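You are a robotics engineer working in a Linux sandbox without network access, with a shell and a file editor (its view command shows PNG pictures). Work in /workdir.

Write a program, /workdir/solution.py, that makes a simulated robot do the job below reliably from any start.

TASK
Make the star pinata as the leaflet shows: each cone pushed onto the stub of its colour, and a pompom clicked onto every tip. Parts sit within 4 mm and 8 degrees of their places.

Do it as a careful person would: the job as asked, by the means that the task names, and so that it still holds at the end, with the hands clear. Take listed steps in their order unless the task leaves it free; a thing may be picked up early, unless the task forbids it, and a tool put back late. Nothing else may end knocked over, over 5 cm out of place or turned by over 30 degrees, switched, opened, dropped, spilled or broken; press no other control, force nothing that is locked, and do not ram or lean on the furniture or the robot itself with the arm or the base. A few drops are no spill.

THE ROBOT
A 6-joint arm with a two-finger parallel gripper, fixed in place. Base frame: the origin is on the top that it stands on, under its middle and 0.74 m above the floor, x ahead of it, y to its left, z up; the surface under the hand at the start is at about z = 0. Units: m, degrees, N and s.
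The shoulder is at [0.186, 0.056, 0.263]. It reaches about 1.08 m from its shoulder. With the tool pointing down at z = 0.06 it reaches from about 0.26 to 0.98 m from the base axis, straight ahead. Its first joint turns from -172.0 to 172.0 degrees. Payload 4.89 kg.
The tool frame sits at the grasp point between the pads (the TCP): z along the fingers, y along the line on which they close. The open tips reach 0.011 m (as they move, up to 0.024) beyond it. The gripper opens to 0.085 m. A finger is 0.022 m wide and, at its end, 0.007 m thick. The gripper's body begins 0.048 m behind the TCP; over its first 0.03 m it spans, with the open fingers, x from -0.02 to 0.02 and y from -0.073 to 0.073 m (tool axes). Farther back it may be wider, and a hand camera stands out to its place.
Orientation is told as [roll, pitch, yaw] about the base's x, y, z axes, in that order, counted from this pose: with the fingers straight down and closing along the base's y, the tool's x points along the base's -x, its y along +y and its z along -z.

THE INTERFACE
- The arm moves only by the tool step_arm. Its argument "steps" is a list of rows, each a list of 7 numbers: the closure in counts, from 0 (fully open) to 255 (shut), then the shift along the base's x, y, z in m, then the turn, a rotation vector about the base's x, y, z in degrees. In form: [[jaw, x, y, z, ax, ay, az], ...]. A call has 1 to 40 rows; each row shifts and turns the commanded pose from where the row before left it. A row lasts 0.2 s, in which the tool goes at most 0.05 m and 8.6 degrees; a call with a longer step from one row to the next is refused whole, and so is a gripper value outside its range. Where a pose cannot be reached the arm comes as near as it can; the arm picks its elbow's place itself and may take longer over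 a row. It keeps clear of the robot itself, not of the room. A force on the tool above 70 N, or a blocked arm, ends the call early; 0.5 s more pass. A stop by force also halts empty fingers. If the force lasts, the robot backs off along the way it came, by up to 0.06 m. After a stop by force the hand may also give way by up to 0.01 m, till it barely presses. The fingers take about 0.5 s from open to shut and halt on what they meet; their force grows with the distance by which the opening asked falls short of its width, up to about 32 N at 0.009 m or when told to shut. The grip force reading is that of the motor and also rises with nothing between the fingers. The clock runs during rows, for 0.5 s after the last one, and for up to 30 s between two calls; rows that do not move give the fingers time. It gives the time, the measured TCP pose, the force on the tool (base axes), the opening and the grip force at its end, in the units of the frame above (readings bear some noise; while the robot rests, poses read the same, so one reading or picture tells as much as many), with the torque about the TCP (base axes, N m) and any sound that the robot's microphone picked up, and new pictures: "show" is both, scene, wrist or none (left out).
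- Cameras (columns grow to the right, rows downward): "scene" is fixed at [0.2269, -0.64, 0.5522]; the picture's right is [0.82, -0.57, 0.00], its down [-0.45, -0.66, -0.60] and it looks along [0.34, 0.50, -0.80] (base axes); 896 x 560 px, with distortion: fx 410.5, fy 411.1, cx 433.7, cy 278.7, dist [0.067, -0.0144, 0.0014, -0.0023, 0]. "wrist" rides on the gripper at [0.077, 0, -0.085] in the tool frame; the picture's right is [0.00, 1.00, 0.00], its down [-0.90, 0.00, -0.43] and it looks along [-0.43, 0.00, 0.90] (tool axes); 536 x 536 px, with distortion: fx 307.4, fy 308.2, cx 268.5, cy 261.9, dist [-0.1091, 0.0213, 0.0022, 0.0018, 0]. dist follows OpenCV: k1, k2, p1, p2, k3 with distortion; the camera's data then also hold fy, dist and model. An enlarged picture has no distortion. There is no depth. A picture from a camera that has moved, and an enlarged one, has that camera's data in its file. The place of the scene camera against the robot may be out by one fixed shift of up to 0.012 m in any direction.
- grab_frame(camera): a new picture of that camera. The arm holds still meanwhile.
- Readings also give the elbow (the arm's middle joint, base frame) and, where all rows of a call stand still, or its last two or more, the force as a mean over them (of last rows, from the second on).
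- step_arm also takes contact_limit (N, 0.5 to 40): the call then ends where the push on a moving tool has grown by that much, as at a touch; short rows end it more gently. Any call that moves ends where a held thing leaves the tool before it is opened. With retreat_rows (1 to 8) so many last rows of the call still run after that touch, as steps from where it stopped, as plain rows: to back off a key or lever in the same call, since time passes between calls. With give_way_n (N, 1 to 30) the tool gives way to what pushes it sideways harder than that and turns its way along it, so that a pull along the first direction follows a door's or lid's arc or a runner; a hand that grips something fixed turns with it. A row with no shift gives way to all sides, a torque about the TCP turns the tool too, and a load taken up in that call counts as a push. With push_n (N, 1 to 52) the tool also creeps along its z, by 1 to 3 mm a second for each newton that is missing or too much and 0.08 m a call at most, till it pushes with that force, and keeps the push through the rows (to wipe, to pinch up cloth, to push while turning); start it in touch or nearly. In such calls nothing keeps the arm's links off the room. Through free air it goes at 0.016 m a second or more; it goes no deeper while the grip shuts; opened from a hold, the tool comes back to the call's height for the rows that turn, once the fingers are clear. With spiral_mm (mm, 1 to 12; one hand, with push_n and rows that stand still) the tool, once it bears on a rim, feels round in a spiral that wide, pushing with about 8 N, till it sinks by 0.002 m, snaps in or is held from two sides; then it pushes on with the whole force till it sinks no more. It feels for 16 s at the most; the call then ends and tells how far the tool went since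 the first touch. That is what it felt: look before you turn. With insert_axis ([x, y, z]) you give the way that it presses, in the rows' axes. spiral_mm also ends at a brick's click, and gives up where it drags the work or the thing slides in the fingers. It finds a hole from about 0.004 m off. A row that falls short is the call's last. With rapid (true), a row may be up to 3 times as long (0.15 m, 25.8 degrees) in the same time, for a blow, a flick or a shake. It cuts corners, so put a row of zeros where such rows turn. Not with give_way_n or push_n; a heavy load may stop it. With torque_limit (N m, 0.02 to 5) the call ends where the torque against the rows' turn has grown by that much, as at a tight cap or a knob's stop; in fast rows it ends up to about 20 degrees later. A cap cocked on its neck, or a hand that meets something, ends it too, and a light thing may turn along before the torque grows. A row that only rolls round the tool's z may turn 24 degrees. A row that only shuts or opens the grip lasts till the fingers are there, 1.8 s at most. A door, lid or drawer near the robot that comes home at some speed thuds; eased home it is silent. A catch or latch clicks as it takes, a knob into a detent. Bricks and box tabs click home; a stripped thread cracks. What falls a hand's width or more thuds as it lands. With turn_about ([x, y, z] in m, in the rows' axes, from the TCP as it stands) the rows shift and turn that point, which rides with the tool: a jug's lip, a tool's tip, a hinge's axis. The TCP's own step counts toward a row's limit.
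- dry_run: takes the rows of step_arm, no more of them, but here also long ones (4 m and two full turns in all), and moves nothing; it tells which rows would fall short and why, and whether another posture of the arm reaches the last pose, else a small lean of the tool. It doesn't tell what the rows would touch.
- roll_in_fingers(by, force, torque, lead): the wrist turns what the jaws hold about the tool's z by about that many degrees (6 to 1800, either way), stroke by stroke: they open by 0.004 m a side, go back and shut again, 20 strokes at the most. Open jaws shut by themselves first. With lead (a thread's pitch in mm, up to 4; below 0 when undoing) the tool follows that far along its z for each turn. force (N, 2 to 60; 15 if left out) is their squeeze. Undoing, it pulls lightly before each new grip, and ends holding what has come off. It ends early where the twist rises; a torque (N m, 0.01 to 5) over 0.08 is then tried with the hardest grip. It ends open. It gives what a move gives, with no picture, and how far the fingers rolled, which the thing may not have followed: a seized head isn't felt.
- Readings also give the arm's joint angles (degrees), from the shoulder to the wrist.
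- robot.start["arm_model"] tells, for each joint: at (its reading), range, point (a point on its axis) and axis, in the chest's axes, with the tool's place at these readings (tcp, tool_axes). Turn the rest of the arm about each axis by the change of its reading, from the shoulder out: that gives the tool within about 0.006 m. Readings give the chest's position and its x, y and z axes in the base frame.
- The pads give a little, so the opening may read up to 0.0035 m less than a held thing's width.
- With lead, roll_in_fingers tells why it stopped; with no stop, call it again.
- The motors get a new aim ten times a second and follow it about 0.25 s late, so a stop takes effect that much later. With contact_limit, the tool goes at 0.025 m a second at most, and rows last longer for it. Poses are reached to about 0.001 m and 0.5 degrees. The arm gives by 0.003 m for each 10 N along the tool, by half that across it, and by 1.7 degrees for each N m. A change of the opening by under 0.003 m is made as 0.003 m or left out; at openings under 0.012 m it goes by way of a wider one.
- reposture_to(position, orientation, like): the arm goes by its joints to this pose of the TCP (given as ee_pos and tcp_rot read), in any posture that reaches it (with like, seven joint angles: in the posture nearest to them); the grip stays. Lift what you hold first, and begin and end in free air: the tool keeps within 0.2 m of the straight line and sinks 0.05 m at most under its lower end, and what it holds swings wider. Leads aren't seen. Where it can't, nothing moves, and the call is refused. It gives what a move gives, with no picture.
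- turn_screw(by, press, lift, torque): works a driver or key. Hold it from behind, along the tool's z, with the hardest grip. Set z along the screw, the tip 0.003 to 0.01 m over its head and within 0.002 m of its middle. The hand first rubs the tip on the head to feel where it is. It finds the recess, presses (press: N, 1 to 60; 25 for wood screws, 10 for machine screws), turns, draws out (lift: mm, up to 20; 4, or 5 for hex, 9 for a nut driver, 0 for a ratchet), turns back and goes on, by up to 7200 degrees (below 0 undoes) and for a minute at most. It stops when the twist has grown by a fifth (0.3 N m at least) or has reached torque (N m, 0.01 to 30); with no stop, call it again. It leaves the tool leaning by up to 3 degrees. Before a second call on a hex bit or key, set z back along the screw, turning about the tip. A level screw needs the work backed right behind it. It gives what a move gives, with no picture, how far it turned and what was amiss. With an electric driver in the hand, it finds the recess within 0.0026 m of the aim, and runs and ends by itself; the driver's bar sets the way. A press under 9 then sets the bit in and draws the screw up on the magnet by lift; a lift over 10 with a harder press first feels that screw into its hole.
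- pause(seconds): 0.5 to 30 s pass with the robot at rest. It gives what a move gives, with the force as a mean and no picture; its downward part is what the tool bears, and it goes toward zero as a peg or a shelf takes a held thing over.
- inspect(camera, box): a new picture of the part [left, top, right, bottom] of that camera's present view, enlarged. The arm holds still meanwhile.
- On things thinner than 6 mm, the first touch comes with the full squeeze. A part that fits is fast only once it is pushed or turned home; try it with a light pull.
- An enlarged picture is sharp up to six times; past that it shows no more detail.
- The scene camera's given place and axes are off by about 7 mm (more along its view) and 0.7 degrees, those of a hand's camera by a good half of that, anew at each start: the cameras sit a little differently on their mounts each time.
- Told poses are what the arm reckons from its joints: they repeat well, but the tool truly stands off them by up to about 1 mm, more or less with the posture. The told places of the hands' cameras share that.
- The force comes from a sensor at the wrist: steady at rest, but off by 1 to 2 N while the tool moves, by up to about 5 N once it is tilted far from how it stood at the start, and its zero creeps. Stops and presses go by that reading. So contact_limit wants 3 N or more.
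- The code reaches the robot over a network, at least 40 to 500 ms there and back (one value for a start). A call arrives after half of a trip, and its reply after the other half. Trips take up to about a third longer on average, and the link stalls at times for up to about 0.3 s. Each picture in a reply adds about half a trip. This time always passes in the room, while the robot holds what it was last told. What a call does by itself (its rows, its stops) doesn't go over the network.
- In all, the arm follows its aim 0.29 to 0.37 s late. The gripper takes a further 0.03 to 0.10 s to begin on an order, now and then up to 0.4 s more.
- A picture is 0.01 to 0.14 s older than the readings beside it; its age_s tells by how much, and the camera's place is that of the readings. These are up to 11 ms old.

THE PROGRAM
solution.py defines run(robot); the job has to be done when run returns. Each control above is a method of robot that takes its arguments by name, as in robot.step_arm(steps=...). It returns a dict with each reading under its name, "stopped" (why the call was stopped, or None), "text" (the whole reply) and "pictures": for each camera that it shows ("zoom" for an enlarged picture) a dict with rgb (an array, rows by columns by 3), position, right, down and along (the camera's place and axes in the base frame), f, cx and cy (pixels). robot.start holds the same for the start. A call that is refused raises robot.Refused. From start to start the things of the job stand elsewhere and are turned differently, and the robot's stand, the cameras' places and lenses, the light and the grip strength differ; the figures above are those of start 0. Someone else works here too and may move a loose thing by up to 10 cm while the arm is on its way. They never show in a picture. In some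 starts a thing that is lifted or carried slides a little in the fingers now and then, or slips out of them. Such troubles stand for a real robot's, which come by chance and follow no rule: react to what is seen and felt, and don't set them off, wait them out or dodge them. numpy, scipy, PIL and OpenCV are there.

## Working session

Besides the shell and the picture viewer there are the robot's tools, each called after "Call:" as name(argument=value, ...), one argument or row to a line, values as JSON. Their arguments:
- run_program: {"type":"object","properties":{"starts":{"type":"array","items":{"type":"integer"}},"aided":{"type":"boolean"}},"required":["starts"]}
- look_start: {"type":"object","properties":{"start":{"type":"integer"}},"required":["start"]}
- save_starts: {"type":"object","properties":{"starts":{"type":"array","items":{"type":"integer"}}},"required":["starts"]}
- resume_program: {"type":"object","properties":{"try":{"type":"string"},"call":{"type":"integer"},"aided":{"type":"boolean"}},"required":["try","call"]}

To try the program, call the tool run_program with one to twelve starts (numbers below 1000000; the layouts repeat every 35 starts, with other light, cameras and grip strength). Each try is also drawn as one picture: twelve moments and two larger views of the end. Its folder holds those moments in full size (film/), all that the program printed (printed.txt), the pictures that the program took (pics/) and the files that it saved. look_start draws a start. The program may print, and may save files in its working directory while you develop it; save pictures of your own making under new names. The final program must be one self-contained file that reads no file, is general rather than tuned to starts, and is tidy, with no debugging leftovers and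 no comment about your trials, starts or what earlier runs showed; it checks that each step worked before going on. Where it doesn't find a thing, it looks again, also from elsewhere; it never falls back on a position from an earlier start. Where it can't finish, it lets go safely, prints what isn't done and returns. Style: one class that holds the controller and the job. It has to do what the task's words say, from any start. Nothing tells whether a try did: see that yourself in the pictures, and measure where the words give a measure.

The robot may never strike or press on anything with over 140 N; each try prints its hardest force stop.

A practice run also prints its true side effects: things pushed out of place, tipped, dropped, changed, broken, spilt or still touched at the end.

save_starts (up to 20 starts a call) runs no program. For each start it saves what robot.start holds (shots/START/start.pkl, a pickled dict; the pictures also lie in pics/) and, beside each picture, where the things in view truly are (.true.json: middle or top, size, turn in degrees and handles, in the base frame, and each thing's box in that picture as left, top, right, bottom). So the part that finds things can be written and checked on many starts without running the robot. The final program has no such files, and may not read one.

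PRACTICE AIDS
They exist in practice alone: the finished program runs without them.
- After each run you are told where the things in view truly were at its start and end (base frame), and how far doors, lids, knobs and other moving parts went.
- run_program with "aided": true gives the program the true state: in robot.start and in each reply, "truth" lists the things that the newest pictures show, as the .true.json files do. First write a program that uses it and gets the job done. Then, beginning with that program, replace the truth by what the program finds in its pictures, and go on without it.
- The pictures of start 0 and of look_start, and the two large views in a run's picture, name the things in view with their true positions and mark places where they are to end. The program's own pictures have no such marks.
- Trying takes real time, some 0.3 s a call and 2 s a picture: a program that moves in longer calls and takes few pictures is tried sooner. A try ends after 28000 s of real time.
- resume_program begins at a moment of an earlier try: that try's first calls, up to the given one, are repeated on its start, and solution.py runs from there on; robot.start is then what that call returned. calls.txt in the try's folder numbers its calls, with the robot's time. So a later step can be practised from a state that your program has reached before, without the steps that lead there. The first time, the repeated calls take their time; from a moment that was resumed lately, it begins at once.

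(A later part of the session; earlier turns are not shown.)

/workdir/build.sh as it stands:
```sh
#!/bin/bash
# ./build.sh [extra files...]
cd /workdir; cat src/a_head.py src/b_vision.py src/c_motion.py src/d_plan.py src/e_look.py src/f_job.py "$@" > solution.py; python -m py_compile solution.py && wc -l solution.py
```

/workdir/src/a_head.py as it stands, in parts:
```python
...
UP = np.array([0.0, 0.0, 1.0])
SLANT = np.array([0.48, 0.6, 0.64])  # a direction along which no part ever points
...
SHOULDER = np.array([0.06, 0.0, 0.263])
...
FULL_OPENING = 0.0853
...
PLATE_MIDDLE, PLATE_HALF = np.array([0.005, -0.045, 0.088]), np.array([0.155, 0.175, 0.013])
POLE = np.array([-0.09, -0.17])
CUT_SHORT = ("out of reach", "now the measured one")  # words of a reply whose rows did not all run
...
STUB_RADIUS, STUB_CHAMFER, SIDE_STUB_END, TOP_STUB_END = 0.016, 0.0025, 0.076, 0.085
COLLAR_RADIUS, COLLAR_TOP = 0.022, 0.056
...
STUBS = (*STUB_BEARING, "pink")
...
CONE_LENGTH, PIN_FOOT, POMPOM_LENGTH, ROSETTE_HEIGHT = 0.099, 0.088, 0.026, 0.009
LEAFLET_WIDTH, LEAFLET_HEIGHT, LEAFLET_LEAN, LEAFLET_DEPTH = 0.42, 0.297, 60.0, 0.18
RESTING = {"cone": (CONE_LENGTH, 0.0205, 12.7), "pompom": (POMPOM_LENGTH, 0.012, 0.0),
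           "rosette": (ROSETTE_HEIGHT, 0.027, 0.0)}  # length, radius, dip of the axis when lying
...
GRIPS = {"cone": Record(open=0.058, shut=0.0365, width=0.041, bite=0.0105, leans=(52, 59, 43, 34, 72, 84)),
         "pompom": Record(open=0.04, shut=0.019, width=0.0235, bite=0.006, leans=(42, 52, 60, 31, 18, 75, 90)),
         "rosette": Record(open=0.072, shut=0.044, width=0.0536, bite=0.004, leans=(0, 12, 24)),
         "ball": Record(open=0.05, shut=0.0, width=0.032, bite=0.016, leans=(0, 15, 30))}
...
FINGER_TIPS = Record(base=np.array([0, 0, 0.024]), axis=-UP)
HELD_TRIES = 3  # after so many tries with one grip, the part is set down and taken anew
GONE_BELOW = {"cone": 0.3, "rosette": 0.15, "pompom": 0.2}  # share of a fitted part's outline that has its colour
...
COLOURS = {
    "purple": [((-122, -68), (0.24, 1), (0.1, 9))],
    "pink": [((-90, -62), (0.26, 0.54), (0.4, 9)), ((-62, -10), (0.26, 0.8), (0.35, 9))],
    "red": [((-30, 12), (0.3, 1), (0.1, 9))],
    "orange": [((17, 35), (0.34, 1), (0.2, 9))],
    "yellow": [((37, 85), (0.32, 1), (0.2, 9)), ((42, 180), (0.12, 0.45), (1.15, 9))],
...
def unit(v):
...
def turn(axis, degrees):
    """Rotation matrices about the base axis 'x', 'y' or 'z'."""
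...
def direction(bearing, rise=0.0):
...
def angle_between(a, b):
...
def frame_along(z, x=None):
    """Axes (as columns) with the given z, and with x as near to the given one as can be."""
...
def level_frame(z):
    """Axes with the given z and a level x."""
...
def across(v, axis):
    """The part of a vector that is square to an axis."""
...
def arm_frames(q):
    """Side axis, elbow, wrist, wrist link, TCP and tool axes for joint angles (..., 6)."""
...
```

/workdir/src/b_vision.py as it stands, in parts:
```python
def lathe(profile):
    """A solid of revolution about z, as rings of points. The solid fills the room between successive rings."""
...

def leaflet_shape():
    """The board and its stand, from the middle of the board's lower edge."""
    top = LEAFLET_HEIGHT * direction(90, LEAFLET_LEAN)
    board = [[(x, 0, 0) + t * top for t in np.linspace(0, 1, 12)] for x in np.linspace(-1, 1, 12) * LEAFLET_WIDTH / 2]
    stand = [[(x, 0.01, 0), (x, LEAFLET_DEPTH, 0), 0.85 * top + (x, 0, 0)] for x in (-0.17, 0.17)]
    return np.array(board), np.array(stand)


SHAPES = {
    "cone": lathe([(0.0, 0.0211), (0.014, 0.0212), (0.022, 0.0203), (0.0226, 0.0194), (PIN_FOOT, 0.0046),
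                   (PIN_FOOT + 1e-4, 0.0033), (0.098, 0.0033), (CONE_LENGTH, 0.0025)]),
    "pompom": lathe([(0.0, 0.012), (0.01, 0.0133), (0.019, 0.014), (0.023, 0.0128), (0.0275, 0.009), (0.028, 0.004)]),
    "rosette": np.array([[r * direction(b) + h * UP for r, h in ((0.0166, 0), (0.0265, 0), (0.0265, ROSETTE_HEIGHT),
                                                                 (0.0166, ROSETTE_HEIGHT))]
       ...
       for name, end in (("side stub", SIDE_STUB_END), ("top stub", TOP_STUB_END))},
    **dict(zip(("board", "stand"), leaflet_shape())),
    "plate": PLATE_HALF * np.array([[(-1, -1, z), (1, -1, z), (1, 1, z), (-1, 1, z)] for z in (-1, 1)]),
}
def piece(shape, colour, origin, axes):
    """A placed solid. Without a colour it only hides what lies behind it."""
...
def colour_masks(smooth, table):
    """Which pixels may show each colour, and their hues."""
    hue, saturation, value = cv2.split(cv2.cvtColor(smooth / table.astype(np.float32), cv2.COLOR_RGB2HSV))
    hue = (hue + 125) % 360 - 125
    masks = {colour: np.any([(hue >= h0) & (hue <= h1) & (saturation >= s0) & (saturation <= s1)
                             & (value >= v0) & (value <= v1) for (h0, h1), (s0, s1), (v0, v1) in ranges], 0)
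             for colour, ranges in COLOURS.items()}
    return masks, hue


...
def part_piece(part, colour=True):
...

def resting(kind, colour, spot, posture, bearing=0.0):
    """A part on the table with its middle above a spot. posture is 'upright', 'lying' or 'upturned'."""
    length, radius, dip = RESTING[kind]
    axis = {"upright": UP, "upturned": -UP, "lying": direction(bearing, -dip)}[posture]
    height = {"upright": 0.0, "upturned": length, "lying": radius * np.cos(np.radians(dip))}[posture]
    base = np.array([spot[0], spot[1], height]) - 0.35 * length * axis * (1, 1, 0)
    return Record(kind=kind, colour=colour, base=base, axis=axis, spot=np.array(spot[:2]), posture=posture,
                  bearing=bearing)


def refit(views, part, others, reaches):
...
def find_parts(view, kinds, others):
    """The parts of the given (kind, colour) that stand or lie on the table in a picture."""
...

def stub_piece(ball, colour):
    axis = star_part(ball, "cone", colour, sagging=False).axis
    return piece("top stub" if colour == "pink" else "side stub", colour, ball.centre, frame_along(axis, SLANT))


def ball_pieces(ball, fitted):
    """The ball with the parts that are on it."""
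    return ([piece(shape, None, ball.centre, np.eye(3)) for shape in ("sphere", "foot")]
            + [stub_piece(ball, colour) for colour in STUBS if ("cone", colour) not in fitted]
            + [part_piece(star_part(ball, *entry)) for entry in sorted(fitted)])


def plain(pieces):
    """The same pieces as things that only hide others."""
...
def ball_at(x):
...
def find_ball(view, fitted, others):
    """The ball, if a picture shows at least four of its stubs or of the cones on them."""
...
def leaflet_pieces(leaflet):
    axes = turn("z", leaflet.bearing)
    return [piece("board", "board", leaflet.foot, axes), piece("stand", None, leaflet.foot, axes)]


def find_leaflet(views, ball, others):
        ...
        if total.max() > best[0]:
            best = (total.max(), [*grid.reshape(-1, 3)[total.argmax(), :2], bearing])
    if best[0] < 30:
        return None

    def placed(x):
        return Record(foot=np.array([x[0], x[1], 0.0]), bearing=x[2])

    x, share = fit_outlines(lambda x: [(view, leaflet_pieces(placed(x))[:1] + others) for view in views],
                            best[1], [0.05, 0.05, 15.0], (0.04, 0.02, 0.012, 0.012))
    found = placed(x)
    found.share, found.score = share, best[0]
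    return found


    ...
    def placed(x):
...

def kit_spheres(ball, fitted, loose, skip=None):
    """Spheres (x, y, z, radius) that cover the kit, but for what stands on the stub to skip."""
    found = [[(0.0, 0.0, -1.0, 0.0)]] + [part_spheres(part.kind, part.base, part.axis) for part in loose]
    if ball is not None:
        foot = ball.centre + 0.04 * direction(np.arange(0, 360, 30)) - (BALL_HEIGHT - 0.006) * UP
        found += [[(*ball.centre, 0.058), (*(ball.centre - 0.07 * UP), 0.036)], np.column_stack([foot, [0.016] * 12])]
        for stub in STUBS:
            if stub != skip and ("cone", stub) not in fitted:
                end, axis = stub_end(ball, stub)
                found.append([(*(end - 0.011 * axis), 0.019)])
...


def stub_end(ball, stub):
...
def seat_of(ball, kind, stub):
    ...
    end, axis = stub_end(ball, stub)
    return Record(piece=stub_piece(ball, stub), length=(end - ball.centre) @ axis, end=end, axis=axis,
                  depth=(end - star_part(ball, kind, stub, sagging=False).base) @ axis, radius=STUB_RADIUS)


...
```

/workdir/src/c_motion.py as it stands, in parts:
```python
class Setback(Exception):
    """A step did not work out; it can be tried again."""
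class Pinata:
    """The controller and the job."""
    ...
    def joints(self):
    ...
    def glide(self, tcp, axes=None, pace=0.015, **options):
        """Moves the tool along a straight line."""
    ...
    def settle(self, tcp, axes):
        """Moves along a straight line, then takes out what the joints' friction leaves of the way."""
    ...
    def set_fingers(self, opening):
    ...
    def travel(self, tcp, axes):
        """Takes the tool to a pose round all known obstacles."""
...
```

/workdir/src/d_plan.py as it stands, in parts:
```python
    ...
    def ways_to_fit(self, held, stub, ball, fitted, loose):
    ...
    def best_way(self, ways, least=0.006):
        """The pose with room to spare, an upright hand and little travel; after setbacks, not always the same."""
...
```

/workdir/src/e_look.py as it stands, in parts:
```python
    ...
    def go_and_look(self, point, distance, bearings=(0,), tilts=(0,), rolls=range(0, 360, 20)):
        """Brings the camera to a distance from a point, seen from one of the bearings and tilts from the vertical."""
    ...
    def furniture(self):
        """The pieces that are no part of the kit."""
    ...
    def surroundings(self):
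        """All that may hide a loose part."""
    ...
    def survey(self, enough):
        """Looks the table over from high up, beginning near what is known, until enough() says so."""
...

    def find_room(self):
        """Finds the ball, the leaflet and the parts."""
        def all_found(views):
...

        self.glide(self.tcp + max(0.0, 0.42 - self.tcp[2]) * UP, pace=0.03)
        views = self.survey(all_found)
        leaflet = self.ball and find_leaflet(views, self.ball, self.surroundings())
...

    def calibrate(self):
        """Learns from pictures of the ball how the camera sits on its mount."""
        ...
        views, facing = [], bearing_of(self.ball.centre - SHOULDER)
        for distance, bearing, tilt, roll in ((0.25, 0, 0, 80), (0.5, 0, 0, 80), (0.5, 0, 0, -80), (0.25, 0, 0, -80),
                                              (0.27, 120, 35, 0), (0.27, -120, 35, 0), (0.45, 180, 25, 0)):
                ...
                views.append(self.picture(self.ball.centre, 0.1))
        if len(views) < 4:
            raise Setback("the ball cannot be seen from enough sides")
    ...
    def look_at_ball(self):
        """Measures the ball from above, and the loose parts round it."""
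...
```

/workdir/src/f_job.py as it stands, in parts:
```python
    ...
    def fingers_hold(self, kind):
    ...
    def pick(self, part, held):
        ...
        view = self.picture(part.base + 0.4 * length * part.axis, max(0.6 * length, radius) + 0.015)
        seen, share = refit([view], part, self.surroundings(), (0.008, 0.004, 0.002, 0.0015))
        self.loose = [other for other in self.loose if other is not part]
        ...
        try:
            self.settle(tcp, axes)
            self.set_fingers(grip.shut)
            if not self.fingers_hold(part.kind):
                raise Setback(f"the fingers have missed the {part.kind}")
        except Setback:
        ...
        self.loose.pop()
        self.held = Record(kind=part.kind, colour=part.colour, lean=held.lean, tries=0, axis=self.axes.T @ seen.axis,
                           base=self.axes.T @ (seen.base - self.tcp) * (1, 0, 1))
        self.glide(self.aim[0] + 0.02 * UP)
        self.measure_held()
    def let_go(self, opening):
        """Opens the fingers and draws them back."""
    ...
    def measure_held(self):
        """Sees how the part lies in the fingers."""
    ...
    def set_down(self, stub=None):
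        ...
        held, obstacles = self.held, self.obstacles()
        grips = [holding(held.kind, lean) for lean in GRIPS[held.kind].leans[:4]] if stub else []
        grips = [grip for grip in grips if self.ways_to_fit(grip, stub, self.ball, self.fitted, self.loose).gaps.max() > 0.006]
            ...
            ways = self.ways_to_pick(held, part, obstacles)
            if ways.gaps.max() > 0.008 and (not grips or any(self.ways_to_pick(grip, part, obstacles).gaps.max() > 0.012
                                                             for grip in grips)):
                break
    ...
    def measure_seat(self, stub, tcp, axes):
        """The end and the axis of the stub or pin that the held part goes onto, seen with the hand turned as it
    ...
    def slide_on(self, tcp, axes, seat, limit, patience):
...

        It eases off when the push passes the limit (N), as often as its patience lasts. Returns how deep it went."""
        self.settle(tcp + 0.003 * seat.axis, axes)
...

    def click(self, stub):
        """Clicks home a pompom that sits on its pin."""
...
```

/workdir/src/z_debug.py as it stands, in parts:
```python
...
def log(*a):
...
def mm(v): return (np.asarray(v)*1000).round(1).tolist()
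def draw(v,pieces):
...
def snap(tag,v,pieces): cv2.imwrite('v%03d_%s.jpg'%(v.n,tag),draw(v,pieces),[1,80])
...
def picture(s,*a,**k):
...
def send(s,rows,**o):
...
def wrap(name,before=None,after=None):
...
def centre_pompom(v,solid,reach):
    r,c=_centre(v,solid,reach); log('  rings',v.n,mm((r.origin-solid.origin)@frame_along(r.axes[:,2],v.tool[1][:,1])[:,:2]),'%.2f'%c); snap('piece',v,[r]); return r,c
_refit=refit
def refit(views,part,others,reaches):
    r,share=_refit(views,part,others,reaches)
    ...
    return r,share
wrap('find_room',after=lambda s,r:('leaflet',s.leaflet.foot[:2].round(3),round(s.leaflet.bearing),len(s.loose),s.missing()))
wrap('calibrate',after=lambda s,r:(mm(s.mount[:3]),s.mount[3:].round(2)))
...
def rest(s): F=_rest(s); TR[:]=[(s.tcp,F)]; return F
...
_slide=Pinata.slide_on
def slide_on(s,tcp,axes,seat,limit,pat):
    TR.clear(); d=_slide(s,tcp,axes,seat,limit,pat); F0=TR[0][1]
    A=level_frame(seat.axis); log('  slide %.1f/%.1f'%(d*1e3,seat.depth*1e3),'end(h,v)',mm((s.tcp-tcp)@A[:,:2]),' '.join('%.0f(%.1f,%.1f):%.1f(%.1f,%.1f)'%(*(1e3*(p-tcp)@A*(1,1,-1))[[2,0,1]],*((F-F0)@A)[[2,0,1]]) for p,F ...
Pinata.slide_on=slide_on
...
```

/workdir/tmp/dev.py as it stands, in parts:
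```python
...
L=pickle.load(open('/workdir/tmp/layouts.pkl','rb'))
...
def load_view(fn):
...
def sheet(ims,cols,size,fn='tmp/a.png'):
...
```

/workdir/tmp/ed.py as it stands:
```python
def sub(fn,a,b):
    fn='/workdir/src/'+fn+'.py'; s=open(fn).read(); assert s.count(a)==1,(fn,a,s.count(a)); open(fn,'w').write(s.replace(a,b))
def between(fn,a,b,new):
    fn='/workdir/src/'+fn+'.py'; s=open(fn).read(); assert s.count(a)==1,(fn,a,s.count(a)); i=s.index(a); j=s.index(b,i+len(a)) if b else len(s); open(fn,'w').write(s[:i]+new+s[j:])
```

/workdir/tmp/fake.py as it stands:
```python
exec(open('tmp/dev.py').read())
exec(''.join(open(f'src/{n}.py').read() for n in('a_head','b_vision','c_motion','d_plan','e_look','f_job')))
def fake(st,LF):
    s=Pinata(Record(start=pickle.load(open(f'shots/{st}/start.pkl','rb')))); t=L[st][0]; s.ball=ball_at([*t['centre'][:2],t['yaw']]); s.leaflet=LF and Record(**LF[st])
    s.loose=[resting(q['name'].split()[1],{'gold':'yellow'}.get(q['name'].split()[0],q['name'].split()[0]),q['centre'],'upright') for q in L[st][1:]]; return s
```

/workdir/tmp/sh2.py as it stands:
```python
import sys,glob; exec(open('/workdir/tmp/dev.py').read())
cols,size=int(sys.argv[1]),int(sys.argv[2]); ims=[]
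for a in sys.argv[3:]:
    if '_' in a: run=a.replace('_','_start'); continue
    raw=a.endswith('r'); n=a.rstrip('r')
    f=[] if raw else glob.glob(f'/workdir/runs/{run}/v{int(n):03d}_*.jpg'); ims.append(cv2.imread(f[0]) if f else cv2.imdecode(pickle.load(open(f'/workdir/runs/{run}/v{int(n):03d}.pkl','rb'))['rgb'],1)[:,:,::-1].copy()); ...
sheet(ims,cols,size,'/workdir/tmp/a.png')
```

```bash
cd /workdir && cat > tmp/e1.py <<'E'
exec(open('/workdir/tmp/ed.py').read())
# shapes
sub('b_vision','''    "pompom": lathe([(0.0, 0.012), (0.01, 0.0133), (0.019, 0.014), (0.023, 0.0128), (0.0275, 0.009), (0.028, 0.004)]),
''','''    "pompom": lathe([(0.0, 0.0118), (0.007, 0.0136), (0.012, 0.0142), (0.018, 0.0142), (0.0225, 0.0127),
                     (0.0265, 0.0093), (0.028, 0.0045)]),
''')
sub('b_vision','''    **dict(zip(("board", "stand"), leaflet_shape())),
''','''    "ringed stub": lathe([(COLLAR_TOP + ROSETTE_HEIGHT, STUB_RADIUS), (TOP_STUB_END - STUB_CHAMFER, STUB_RADIUS),
                          (TOP_STUB_END, STUB_RADIUS - STUB_CHAMFER)]),
    **dict(zip(("board", "stand"), leaflet_shape())),
''')
between('b_vision','def stub_piece(ball, colour):','def ball_pieces','''def stub_piece(ball, colour, ringed):
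    """A stub. The top one may be ringed by the rosette, which hides its collar."""
    shape = "side stub" if colour != "pink" else "ringed stub" if ringed else "top stub"
    return piece(shape, colour, ball.centre, frame_along(stub_end(ball, colour)[1], SLANT))


''')
sub('b_vision','''            + [stub_piece(ball, colour) for colour in STUBS if ("cone", colour) not in fitted]''','''            + [stub_piece(ball, stub, ("rosette", "pink") in fitted) for stub in STUBS if ("cone", stub) not in fitted]''')
sub('b_vision','''Record(piece=stub_piece(ball, stub), length''','''Record(piece=stub_piece(ball, stub, kind == "cone"), length''')
sub('b_vision','''             for colour, ranges in COLOURS.items()}
''','''             for colour, ranges in COLOURS.items()}
    masks["yellow"] |= smooth[..., :2].min(-1) > 245  # the gold foil glares
''')
between('b_vision','def resting(kind','def refit(views','''def resting(kind, colour, spot, posture, bearing=0.0):
    """A part on the table, 'upright' or 'lying', with its middle above a spot."""
    length, radius, dip = RESTING[kind]
    axis, height = (UP, 0.0) if posture == "upright" else (direction(bearing, -dip), radius * np.cos(np.radians(dip)))
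    base = np.array([spot[0], spot[1], height]) - 0.35 * length * axis * (1, 1, 0)
    return Record(kind=kind, colour=colour, base=base, axis=axis, spot=np.array(spot[:2]), posture=posture,
                  bearing=bearing)


''')
sub('b_vision','''def kit_spheres(ball''','''def examine(view, part, others):
    """A loose part as a close picture shows it, and how well it agrees with it.

    Only from so near does a pompom that has fallen over look different from one that stands."""
    reaches = (0.008, 0.004, 0.002, 0.0015)
    if part.kind != "pompom":
        return refit([view], part, others, reaches)
    poses = [("upright", 0.0)] + [("lying", part.bearing + twist) for twist in range(0, 360, 45)]
    fits = [refit([view], resting(part.kind, part.colour, part.spot, *pose), others, reaches) for pose in poses]
    return max(fits, key=lambda fit: fit[1] + centre_pompom(view, part_piece(fit[0]), 0.002)[1])


def kit_spheres(ball''')
# pick
between('f_job','''        seen, share = refit([view], part, self.surroundings(), (0.008''','''        try:
            self.settle(tcp, axes)
            self.set_fingers(grip.shut)
            if not self.fingers_hold(part.kind)''','''        seen, share = examine(view, part, self.surroundings())
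        self.loose = [other for other in self.loose if other is not part]
        if share < 0.45 or np.linalg.norm(seen.spot - part.spot) > 0.012:
            raise Setback(f"the {part.kind} is not where it was")
        self.loose.append(Record(**{**vars(part), **vars(seen)}))
        if angle_between(seen.axis, part.axis) > 12:
            self.loose[-1].examined = True
            raise Setback(f"the {part.kind} lies otherwise than it seemed to")
        twist = turn("z", seen.bearing - part.bearing)
        tcp, axes = seen.base + twist @ (tcp - part.base), twist @ axes
        self.glide(tcp - 0.06 * axes[:, 2], axes)
''')
sub('f_job','''        self.held = Record(kind=part.kind, colour=part.colour, lean=held.lean, tries=0, axis=self.axes.T @ seen.axis,
                           base=self.axes.T @ (seen.base - self.tcp) * (1, 0, 1))''','''        self.held = Record(kind=part.kind, colour=part.colour, lean=held.lean, tries=0,
                           axis=unit(self.axes.T @ seen.axis * (1, 0, 1)),
                           base=self.axes.T @ (seen.base - self.tcp) * (1, 0, 1))''')
sub('f_job','''            self.loose[-1].examined = True
''','''            self.loose[-1].range = 0.0
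''')
sub('f_job','''for lean in GRIPS[held.kind].leans[:4]] if stub else []''','''for lean in GRIPS[held.kind].leans[:5]] if stub else []''')
sub('f_job','''.gaps.max() > 0.012
                                                             for grip in grips''','''.gaps.max() > 0.008
                                                             for grip in grips''')
between('f_job','''        It eases off when the push passes''','''    def click(self''','''        It eases off when the push passes the limit (N), as often as its patience lasts. Returns how deep it went,
        and whether it was felt to stop there."""
        self.settle(tcp + 0.003 * seat.axis, axes)
        zero, line, depth, push = self.rest(), tcp, -0.003, 0.0
        while depth < seat.depth + 0.005 and patience > 0 and "snap" not in self.sounds:
            stride = -0.0004 if push > limit else 0.001 if depth < 0.004 or push > 1 else 0.0018
            shift = 0.6 * across(line - self.tcp, seat.axis) - stride * seat.axis
            if not self.send([np.append(shift, np.zeros(3))] + 3 * [np.zeros(6)]):
                break
            force = np.array(self.reading["wrist_force"]) - zero
            depth, push, rub = (tcp - self.tcp) @ seat.axis, force @ seat.axis, across(force, seat.axis)
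            line = line + unit(rub) * np.clip(0.0004 * (np.linalg.norm(rub) - 0.5), 0.0, 0.0007)
            if push > limit:
                patience = 0 if depth > seat.depth - 0.002 else patience - 1
        return depth, patience == 0 or "snap" in self.sounds

    def fit(self, stub):
        """Puts the held part on the ball."""
        held = self.held
        held.tries += 1
        tcp, axes = self.best_way(self.ways_to_fit(held, stub, self.ball, self.fitted, self.loose))
        seat = self.measure_seat(stub, tcp, axes)
        self.measure_held()
        if angle_between(axes @ held.axis, seat.axis) > 5:
            raise Setback(f"the {held.kind} has turned in the fingers")
        tcp = seat.end - axes @ held.base
        self.travel(tcp + 0.025 * seat.axis, axes)
        self.sounds, least, offsets = "", seat.depth - 0.004, [np.zeros(3)]
        if held.kind == "pompom":
            offsets += list(0.0013 * direction(np.arange(3) * 120 + 60 * held.tries) @ level_frame(seat.axis).T)
        for offset in offsets:
            depth, stopped = self.slide_on(tcp + offset, axes, seat, 4.0 if stub == "pink" else 2.2,
                                           2 if held.kind == "pompom" else 5)
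            if stopped and depth > least:
                self.fitted.add((held.kind, stub))
                self.clicked |= {stub} if "snap" in self.sounds else set()
                return self.let_go(GRIPS[held.kind].open)
            self.glide(self.aim[0] + (depth + 0.005) * seat.axis, pace=0.003)
            if not stopped or depth > seat.depth - 0.005:
                break
            least = max(least, depth + 0.006)
        self.glide(self.aim[0] + 0.02 * seat.axis)
        raise Setback(f"the {held.kind} does not go on")

''')
# calibrate
between('e_look','''        for distance, bearing, tilt, roll in ((0.25''','''        if len(views) < 4''','''        for distance, bearing, tilt, roll, aside in MOUNT_VIEWS:
            spread = np.array([0, 20, -20, 40, -40])
            if self.go_and_look(self.ball.centre + aside * direction(facing + roll + 90), distance,
                                facing + bearing + spread, (tilt, tilt + 8), facing + roll + spread):
                views.append(self.picture(self.ball.centre, 0.1))
''')
sub('e_look','if len(views) < 4:','if len(views) < 5:')
sub('a_head','''HELD_TRIES = 3''','''MOUNT_VIEWS = [(0.25, 0, 0, 80, 0), (0.5, 0, 0, 80, 0), (0.5, 0, 0, -80, 0), (0.25, 0, 0, -80, 0),
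               (0.38, 0, 0, 0, 0.19), (0.38, 0, 0, 0, -0.19), (0.27, 120, 35, 0, 0), (0.27, -120, 35, 0, 0),
               (0.45, 180, 25, 0, 0)]  # distance, bearing, tilt and roll of the camera, and how far it aims to the side
HELD_TRIES = 3''')
sub('a_head','''POLE = np''','''SHOULDER_SWEEP = 0.224  # how far the shoulder's housing reaches from the first joint's axis
POLE = np''')
sub('e_look','''    def find_room(self):
''','''    def free_shoulder(self):
        """Looks round without swinging the arm. If the leaflet stands where the shoulder would brush it, slides it
        a little way outward by its top edge."""
        self.glide(self.tcp + max(0.0, 0.42 - self.tcp[2]) * UP, pace=0.03)
        views, swivel = [], self.joints[0]
        for pan in (55, 90, 125):
            self.travel(*arm_frames([swivel, -15, 85, 65, pan, 0])[4:])
            views.append(self.picture())
            self.ball = self.ball or find_ball(views[-1], self.fitted, self.furniture())
        leaflet = self.ball and find_leaflet(views, self.ball, self.surroundings())
        if not leaflet:
            return
        board = turn("z", leaflet.bearing) @ frame_along(direction(90, LEAFLET_LEAN), (1, 0, 0))
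        edge = leaflet.foot + LEAFLET_HEIGHT * board[:, 2]
        along = (edge - SHOULDER) @ board[:, 0]
        aside = np.linalg.norm(across(edge - SHOULDER, board[:, 0]))
        if np.hypot(max(abs(along) - LEAFLET_WIDTH / 2, 0.0), aside) > SHOULDER_SWEEP:
            return
        shift = np.sign(along) * min(np.sqrt(SHOULDER_SWEEP ** 2 - aside ** 2) + LEAFLET_WIDTH / 2 - abs(along) + 0.005, 0.04)
        axes = max((frame_along(-board[:, 2], way * board[:, 0]) for way in (1, -1)),
                   key=lambda axes: (edge - SHOULDER) @ axes[:, 0])
        self.leaflet, self.opening = leaflet, 0.05
        try:
            self.travel(edge - 0.07 * axes[:, 2], axes)
            self.settle(edge, axes)
            self.set_fingers(0.0)
            self.glide(self.aim[0] + shift * board[:, 0], pace=0.003, contact_limit=25.0)
        finally:
            self.leaflet = None
            self.let_go(0.05)
            self.glide(self.aim[0] + 0.1 * UP)

    def find_room(self):
''')
sub('e_look','''        self.glide(self.tcp + max(0.0, 0.42 - self.tcp[2]) * UP, pace=0.03)
        views = self.survey(all_found)''','''        if not self.setbacks:
            self.free_shoulder()
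        self.opening = FULL_OPENING
        views = self.survey(all_found)''')
sub('z_debug','''    TR.clear(); d=_slide(s,tcp,axes,seat,limit,pat); F0=TR[0][1]''','''    TR.clear(); d,st=_slide(s,tcp,axes,seat,limit,pat); F0=TR[0][1]''')
sub('z_debug','''if np.linalg.norm(F-F0)>1.0)); return d''','''if np.linalg.norm(F-F0)>1.0)); return d,st''')
between('z_debug','_refit=refit','wrap(\'find_room\'','''_examine=examine
def examine(view,part,others):
    global centre_pompom
    c=centre_pompom; centre_pompom=_centre; r,share=_examine(view,part,others); centre_pompom=c
    log('  refit',view.n,mm(r.spot-part.spot),'share %.2f'%share,r.posture,round(r.bearing)); snap('part',view,[part_piece(r)])
    return r,share
_find_leaflet=find_leaflet
def find_leaflet(views,ball,others):
    r=_find_leaflet(views,ball,others)
    if r:
        A=turn('z',r.bearing); e=np.linspace(r.foot+A@(.21,.1485,0),r.foot+A@(-.21,.1485,0),99)
        log('  leaflet',[v.n for v in views],mm(r.foot[:2]),'%.1f share %.2f score %.0f d %.3f'%(r.bearing,r.share,r.score,np.linalg.norm((e-SHOULDER)[:,:2],axis=1).min()))
        for v in views: snap('leaf',v,leaflet_pieces(r)[:1])
    return r
''')
E
python tmp/e1.py && cat > tmp/stop_early.py <<'E'
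def _adv(s):
    s.find_room(); s.calibrate(); s.look_at_ball(); return False
Pinata.advance=_adv
E
./build.sh src/z_debug.py tmp/stop_early.py
```

```text
1726 solution.py
```

Call:
run_program(
  starts=[9,33,5],
  aided=true,
)

```text
start 9: the program ran to its end; ended at 286 s after 116 calls; force stops 0; side effects: none; picture: runs/025_start9/film.png
truly, at the start (base frame, m): pinata ball middle [0.534, -0.27, 0.092], turned -176.0 degrees; red cone middle [0.476, -0.476, 0.05], turned -122.0 degrees; yellow cone middle [0.363, -0.213, 0.05], turned -33.0 degrees; blue cone middle [0.744, -0.364, 0.05], turned -5.0 degrees; orange cone middle [0.228, -0.479, 0.05], turned -47.0 degrees; green cone middle [0.668, -0.388, 0.05], turned -25.0 degrees; purple cone middle [0.245, -0.321, 0.05], turned 158.0 degrees; pink cone middle [0.521, -0.395, 0.05], turned -136.0 degrees; gold rosette middle [0.257, -0.249, 0.005], turned -94.0 degrees; white pompom middle [0.351, -0.48, 0.013], turned 63.0 degrees; white pompom middle [0.392, -0.297, 0.013], turned 158.0 degrees; white pompom middle [0.153, -0.402, 0.013], turned 102.0 degrees; white pompom middle [0.6, -0.132, 0.013], turned -35.0 degrees; white pompom middle [0.872, -0.42, 0.013], turned -88.0 degrees; white pompom middle [0.774, -0.144, 0.013], turned -30.0 degrees; white pompom middle [0.649, -0.2, 0.013], turned 56.0 degrees
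truly, at the end (base frame, m): pinata ball middle [0.534, -0.27, 0.092], turned -176.0 degrees; red cone middle [0.476, -0.476, 0.05], turned -122.0 degrees; yellow cone middle [0.363, -0.213, 0.05], turned -33.0 degrees; blue cone middle [0.744, -0.364, 0.05], turned -5.0 degrees; orange cone middle [0.228, -0.479, 0.05], turned -47.0 degrees; green cone middle [0.668, -0.388, 0.05], turned -25.0 degrees; purple cone middle [0.245, -0.321, 0.05], turned 158.0 degrees; pink cone middle [0.521, -0.395, 0.05], turned -136.0 degrees; gold rosette middle [0.257, -0.249, 0.005], turned -94.0 degrees; white pompom middle [0.351, -0.48, 0.013], turned 63.0 degrees; white pompom middle [0.392, -0.297, 0.013], turned 158.0 degrees; white pompom middle [0.153, -0.402, 0.013], turned 102.0 degrees; white pompom middle [0.6, -0.132, 0.013], turned -35.0 degrees; white pompom middle [0.872, -0.42, 0.013], turned -88.0 degrees; white pompom middle [0.774, -0.144, 0.013], turned -30.0 degrees; white pompom middle [0.649, -0.2, 0.013], turned 56.0 degrees
fitted 0 clicked 0 setbacks 2 pics 35 cpu 20

start 33: the program ran to its end; ended at 108 s after 71 calls; force stops 0; side effects: none; picture: runs/025_start33/film.png
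truly, at the start (base frame, m): pinata ball middle [0.502, -0.273, 0.092], turned -102.0 degrees; red cone middle [0.734, -0.297, 0.05], turned -154.0 degrees; yellow cone middle [0.379, -0.328, 0.05], turned -7.0 degrees; blue cone middle [0.876, -0.252, 0.05], turned -83.0 degrees; orange cone middle [0.261, -0.531, 0.05], turned 99.0 degrees; green cone middle [0.964, -0.489, 0.05], turned -60.0 degrees; purple cone middle [0.35, -0.248, 0.05], turned -166.0 degrees; pink cone middle [0.631, -0.463, 0.05], turned -61.0 degrees; gold rosette middle [0.415, -0.462, 0.005], turned 61.0 degrees; white pompom middle [0.348, -0.554, 0.013], turned -27.0 degrees; white pompom middle [0.13, -0.455, 0.013], turned -35.0 degrees; white pompom middle [0.218, -0.469, 0.013], turned -164.0 degrees; white pompom middle [0.537, -0.547, 0.013], turned 53.0 degrees; white pompom middle [0.791, -0.442, 0.013], turned -23.0 degrees; white pompom middle [0.814, -0.302, 0.013], turned -120.0 degrees; white pompom middle [0.855, -0.476, 0.013], turned -37.0 degrees
truly, at the end (base frame, m): pinata ball middle [0.502, -0.273, 0.092], turned -102.0 degrees; red cone middle [0.734, -0.297, 0.05], turned -154.0 degrees; yellow cone middle [0.379, -0.328, 0.05], turned -7.0 degrees; blue cone middle [0.876, -0.252, 0.05], turned -83.0 degrees; orange cone middle [0.261, -0.531, 0.05], turned 99.0 degrees; green cone middle [0.964, -0.489, 0.05], turned -60.0 degrees; purple cone middle [0.35, -0.248, 0.05], turned -166.0 degrees; pink cone middle [0.631, -0.463, 0.05], turned -61.0 degrees; gold rosette middle [0.415, -0.462, 0.005], turned 61.0 degrees; white pompom middle [0.348, -0.554, 0.013], turned -27.0 degrees; white pompom middle [0.13, -0.455, 0.013], turned -35.0 degrees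; white pompom middle [0.218, -0.469, 0.013], turned -164.0 degrees; white pompom middle [0.537, -0.547, 0.013], turned 53.0 degrees; white pompom middle [0.791, -0.442, 0.013], turned -23.0 degrees; white pompom middle [0.814, -0.302, 0.013], turned -120.0 degrees; white pompom middle [0.855, -0.476, 0.013], turned -37.0 degrees
fitted 0 clicked 0 setbacks 1 pics 23 cpu 6

start 5: the program ran to its end; ended at 102 s after 68 calls; force stops 0; side effects: none; picture: runs/025_start5/film.png
truly, at the start (base frame, m): pinata ball middle [0.509, -0.278, 0.092], turned 1.0 degrees; red cone middle [0.696, -0.375, 0.05], turned -133.0 degrees; yellow cone middle [0.178, -0.318, 0.05], turned 144.0 degrees; blue cone middle [0.896, -0.427, 0.05], turned -102.0 degrees; orange cone middle [0.603, -0.45, 0.05], turned -83.0 degrees; green cone middle [0.901, -0.331, 0.05], turned -9.0 degrees; purple cone middle [0.38, -0.409, 0.05], turned -166.0 degrees; pink cone middle [0.439, -0.161, 0.05], turned -31.0 degrees; gold rosette middle [0.326, -0.332, 0.005], turned 94.0 degrees; white pompom middle [0.359, -0.255, 0.013], turned 164.0 degrees; white pompom middle [0.264, -0.41, 0.013], turned 153.0 degrees; white pompom middle [0.343, -0.138, 0.013], turned -161.0 degrees; white pompom middle [0.644, -0.14, 0.013], turned 115.0 degrees; white pompom middle [0.818, -0.282, 0.013], turned -63.0 degrees; white pompom middle [0.636, -0.365, 0.013], turned -21.0 degrees; white pompom middle [0.548, -0.093, 0.013], turned -87.0 degrees
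truly, at the end (base frame, m): pinata ball middle [0.509, -0.278, 0.092], turned 1.0 degrees; red cone middle [0.696, -0.375, 0.05], turned -133.0 degrees; yellow cone middle [0.178, -0.318, 0.05], turned 144.0 degrees; blue cone middle [0.896, -0.427, 0.05], turned -102.0 degrees; orange cone middle [0.603, -0.45, 0.05], turned -83.0 degrees; green cone middle [0.901, -0.331, 0.05], turned -9.0 degrees; purple cone middle [0.38, -0.409, 0.05], turned -166.0 degrees; pink cone middle [0.439, -0.161, 0.05], turned -31.0 degrees; gold rosette middle [0.326, -0.332, 0.005], turned 94.0 degrees; white pompom middle [0.359, -0.255, 0.013], turned 164.0 degrees; white pompom middle [0.264, -0.41, 0.013], turned 153.0 degrees; white pompom middle [0.343, -0.138, 0.013], turned -161.0 degrees; white pompom middle [0.644, -0.14, 0.013], turned 115.0 degrees; white pompom middle [0.818, -0.282, 0.013], turned -63.0 degrees; white pompom middle [0.636, -0.365, 0.013], turned -21.0 degrees; white pompom middle [0.548, -0.093, 0.013], turned -87.0 degrees
fitted 0 clicked 0 setbacks 0 pics 23 cpu 7
```

```bash
cd /workdir && for s in 9 33 5; do echo == $s; cut -c1-190 runs/025_start$s/log.txt; done; python tmp/sh2.py 3 360 025_9 1 2 3 025_33 1 2 3 025_5 1 2 3
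```

```text
== 9
[15]   leaflet [1, 2, 3] [445.9, -69.5] 6.2 share 0.35 score 67 d 0.170
[39] survey [('cone', 'purple'), ('cone', 'green'), ('cone', 'red')]
[111] SETBACK there is no free way for the arm ['g:1672', 'survey:1169', 'go_and_look:1110', 'travel:971']
[180] SETBACK there is no free way for the arm ['g:1672', 'survey:1169', 'go_and_look:1110', 'travel:971']
[205]   leaflet [4, 5, 6, 7, 8, 9, 10, 11, 12, 13, 14, 15, 16, 17, 18, 19, 20] [495.6, -61.7] 5.8 share 0.45 score 82 d 0.221
[222]   leaflet [21, 22] [488.4, -46.0] 5.1 share 0.41 score 72 d 0.222
[222] find_room -> ('leaflet', array([ 0.488, -0.046]), 5, 14, [('cone', 'blue')])
[228] look_at_ball -> (24, [527.4, -267.3], 184.5, 15)
[277] calibrate -> ([2.0, 5.5, -1.6], array([-0.07, -0.34,  0.01]))
[285] look_at_ball -> (35, [533.0, -269.0], 184.4, 15)
== 33
[13]   leaflet [1, 2, 3] [479.2, -147.9] 0.9 share 0.66 score 69 d 0.207
[13] SETBACK a pose is out of reach ['g:1672', 'find_room:1214', 'free_shoulder:1198', 'travel:966']
[19] survey [('cone', 'purple'), ('cone', 'green'), ('cone', 'red')]
[47]   leaflet [4, 5, 6, 7, 8] [486.6, -149.3] 1.1 share 0.30 score 82 d 0.214
[47]   leaflet [4, 5, 6, 7, 8] [486.6, -149.3] 1.1 share 0.30 score 82 d 0.214
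[55]   leaflet [9, 10] [497.2, -150.4] 2.5 share 0.39 score 72 d 0.221
[55] find_room -> ('leaflet', array([ 0.497, -0.15 ]), 3, 15, [])
[61] look_at_ball -> (12, [503.2, -270.9], 258.2, 15)
[102] calibrate -> ([-5.1, 0.9, -1.7], array([ 0.19,  0.17, -0.03]))
[108] look_at_ball -> (23, [501.1, -273.9], 258.3, 15)
== 5
[12]   leaflet [1, 2, 3] [410.7, -17.5] 349.6 share 0.18 score 64 d 0.239
[12] survey [('cone', 'purple'), ('cone', 'green'), ('cone', 'red')]
[39]   leaflet [4, 5, 6, 7, 8] [444.7, -36.2] -2.9 share 0.45 score 71 d 0.220
[39]   leaflet [4, 5, 6, 7, 8] [444.7, -36.2] -2.9 share 0.45 score 71 d 0.220
[48]   leaflet [9, 10] [451.3, -28.5] 357.2 share 0.41 score 74 d 0.229
[48] find_room -> ('leaflet', array([ 0.451, -0.028]), 357, 16, [])
[54] look_at_ball -> (12, [508.9, -276.9], 1.1, 17)
[96] calibrate -> ([-0.2, 0.5, -4.3], array([-0.16,  0.11,  0.1 ]))
[102] look_at_ball -> (23, [508.8, -278.2], 1.0, 17)
```

View /workdir/tmp/a.png

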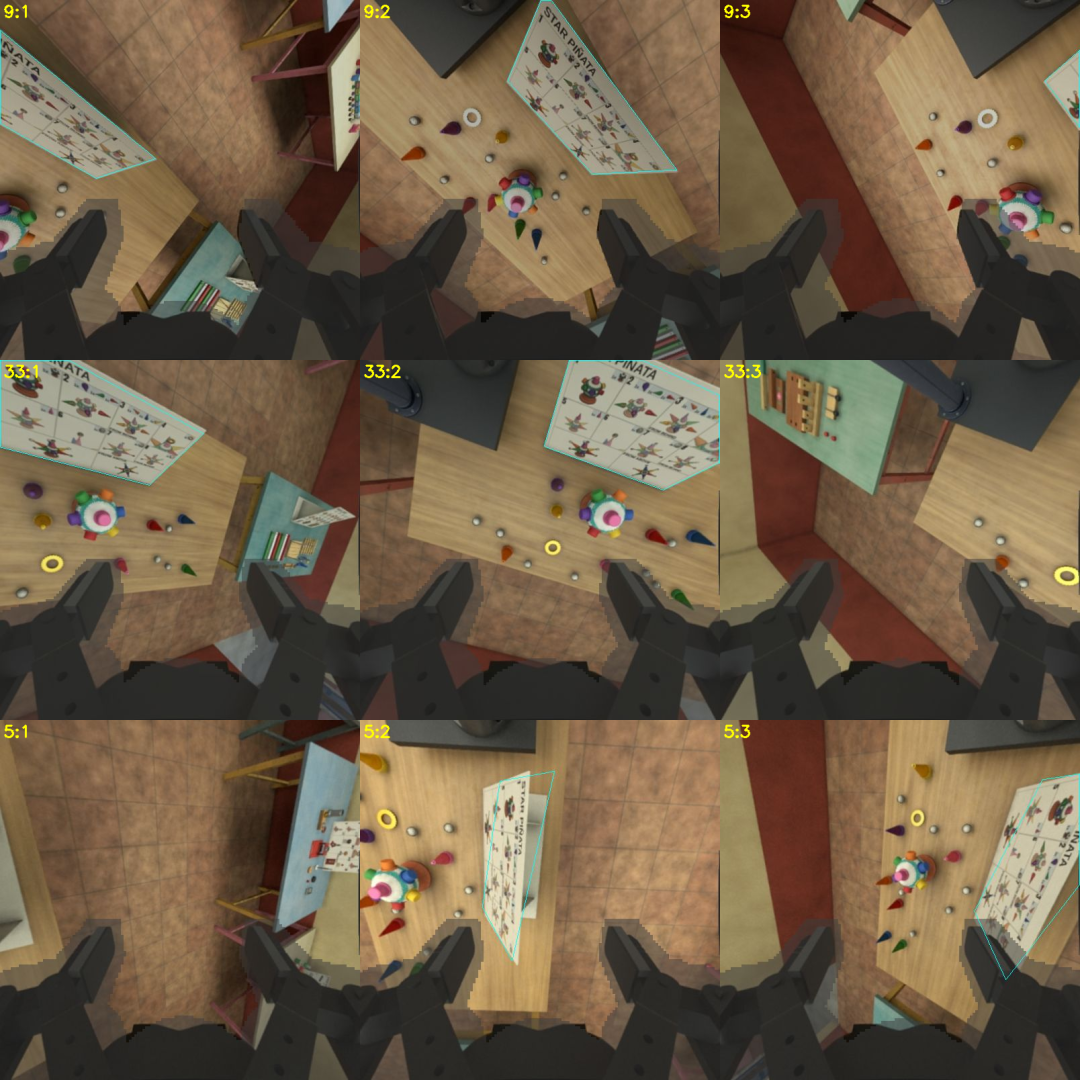

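```bash
cd /workdir && cat > tmp/t4.py <<'E'
exec(open('tmp/fake.py').read())
ims=[]
V=[load_view(f'runs/025_start5/v{n:03d}.pkl') for n in (1,2,3)]
l=Record(foot=np.array([.440,-.036,0]),bearing=-3.)
for v in V[:2]: ims.append(draw(v,leaflet_pieces(l),2)[100:900,:800])
sheet(ims,2,700)
for st,n in ((5,23),(9,35),(9,22)):
    v=load_view(f'runs/025_start{st}/v{n:03d}.pkl'); T=np.array([q['centre'][:2] for q in L[st][1:]])
    print(st,[(p.kind,p.colour,p.posture,p.spot.round(3).tolist(),round(p.score,2),round(p.range,2)) for p in v.s.loose if np.linalg.norm(T-p.spot,axis=1).min()>0.015])
E
python tmp/t4.py; sed -n 9,22p runs/025_start9/calls.txt | cut -c1-200
```

```text
5 [('pompom', 'white', 'upright', [-0.035, -0.765], np.float64(0.71), np.float64(0.88)), ('pompom', 'white', 'upright', [-0.026, -0.408], np.float64(0.72), np.float64(0.77))]
9 []
9 [('cone', 'pink', 'upright', [0.516, -0.411], np.float64(0.75), np.float64(0.76))]
9 14.7 s pause
10 15.1 s grab_frame
11 23.1 s step_arm
12 25.1 s step_arm
13 27.9 s step_arm
14 32.0 s step_arm
15 33.6 s step_arm
16 36.8 s step_arm
17 39.2 s step_arm
18 43.1 s step_arm
19 44.5 s pause
20 44.8 s grab_frame
21 48.3 s step_arm
22 49.7 s pause
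```

View /workdir/tmp/a.png

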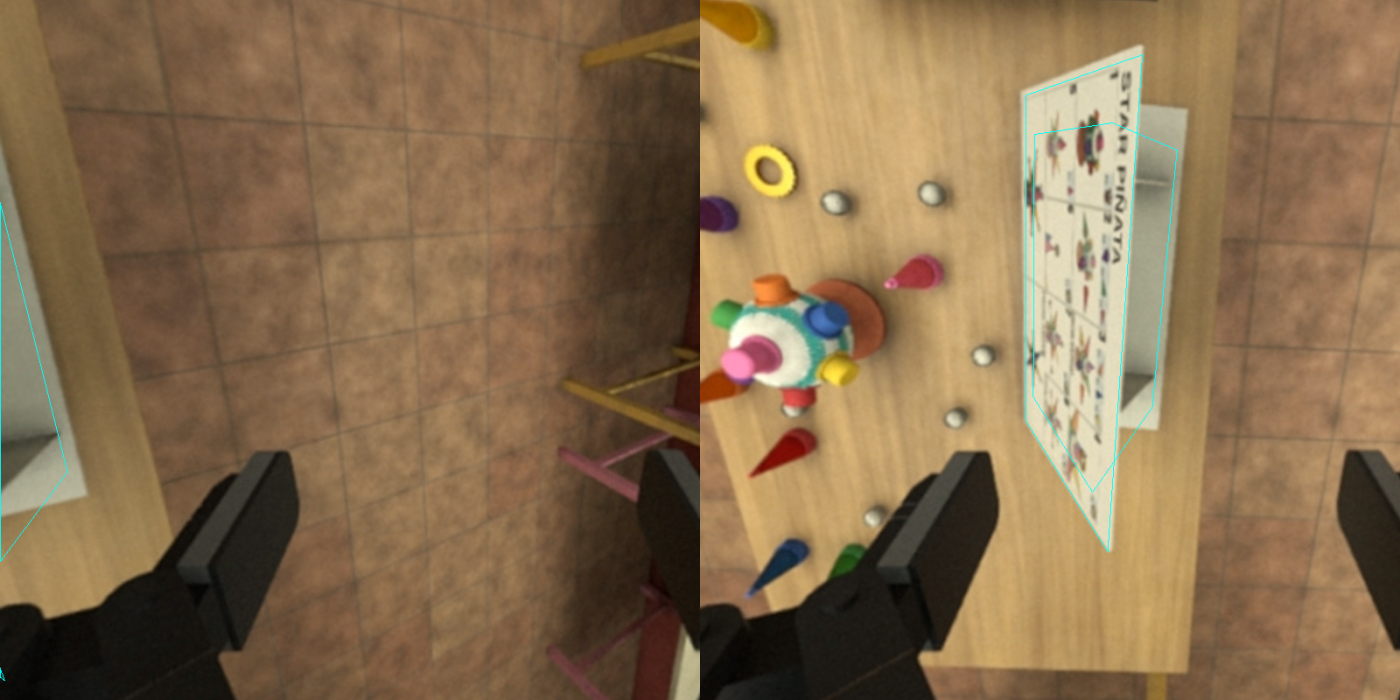

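```bash
cd /workdir && cat > tmp/e2.py <<'E'
exec(open('/workdir/tmp/ed.py').read())
sub('a_head','0.42, 0.297, 60.0, 0.18','0.42, 0.297, 60.0, 0.19')
between('b_vision','def leaflet_shape():','SHAPES = {','''def leaflet_sheet(reach):
    """A sheet as wide as the leaflet that runs from the middle of its lower edge along a vector."""
    return np.array([[(x, 0, 0) + t * reach for t in np.linspace(0, 1, 12)]
                     for x in np.linspace(-1, 1, 12) * LEAFLET_WIDTH / 2])


''')
sub('b_vision','''    **dict(zip(("board", "stand"), leaflet_shape())),
''','''    "board": leaflet_sheet(LEAFLET_HEIGHT * direction(90, LEAFLET_LEAN)),
    "stand": leaflet_sheet(LEAFLET_DEPTH * direction(90)),
''')
sub('b_vision','''    axes = turn("z", leaflet.bearing)
    return [piece("board", "board", leaflet.foot, axes), piece("stand", None, leaflet.foot, axes)]''','''    return [piece(shape, "board", leaflet.foot, turn("z", leaflet.bearing)) for shape in ("board", "stand")]''')
sub('b_vision','leaflet_pieces(placed(x))[:1] + others','leaflet_pieces(placed(x)) + others')
sub('b_vision','(0.04, 0.02, 0.012, 0.012))','(0.04, 0.04, 0.02, 0.012, 0.012))')
sub('z_debug','leaflet_pieces(r)[:1]','leaflet_pieces(r)')
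E
python tmp/e2.py; cat > tmp/t4.py <<'E'
exec(open('tmp/fake.py').read())
ims=[]
for st,sets in ((5,[(1,2,3),range(4,9),(9,10)]),(9,[(1,2,3),(21,22)]),(33,[(1,2,3),range(4,9),(9,10)])):
  for ns in sets:
    V=[load_view(f'runs/025_start{st}/v{n:03d}.pkl') for n in ns]; t=L[st][0]; ball=ball_at([*t['centre'][:2],t['yaw']])
    r=find_leaflet(V,ball,[piece("plate", None, PLATE_MIDDLE, np.eye(3))]+plain(ball_pieces(ball,set())))
    A=turn('z',r.bearing); e=np.linspace(r.foot+A@(.21,.1485,0),r.foot+A@(-.21,.1485,0),99)
    print(st,list(ns),r.foot.round(3),'%.1f share %.2f score %.0f d %.3f'%(r.bearing,r.share,r.score,np.linalg.norm((e-SHOULDER)[:,:2],axis=1).min()))
    if st==5 and ns==(1,2,3): ims+=[draw(v,leaflet_pieces(r)) for v in V[1:]]
for n in range(4,12):
    v=load_view(f'runs/025_start5/v{n:03d}.pkl')
    P=[p for p in find_parts(v,[('pompom','white')],[]) if p.spot[0]<0.05]
    if P: ims.append(draw(v,[part_piece(p) for p in P]))
sheet(ims[:4],4,420)
E
python tmp/t4.py
```

```text
5 [1, 2, 3] [ 0.435 -0.034  0.   ] 357.4 share 0.73 score 64 d 0.212
5 [4, 5, 6, 7, 8] [ 0.448 -0.033  0.   ] -2.3 share 0.72 score 71 d 0.221
5 [9, 10] [ 0.452 -0.027  0.   ] 357.2 share 0.65 score 74 d 0.230
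9 [1, 2, 3] [ 0.446 -0.069  0.   ] 6.2 share 0.66 score 67 d 0.170
9 [21, 22] [ 0.488 -0.045  0.   ] 5.1 share 0.59 score 72 d 0.222
33 [1, 2, 3] [ 0.492 -0.138  0.   ] 1.6 share 0.83 score 69 d 0.218
33 [4, 5, 6, 7, 8] [ 0.482 -0.145  0.   ] -1.5 share 0.25 score 82 d 0.217
33 [9, 10] [ 0.498 -0.149  0.   ] 2.6 share 0.66 score 72 d 0.222
```

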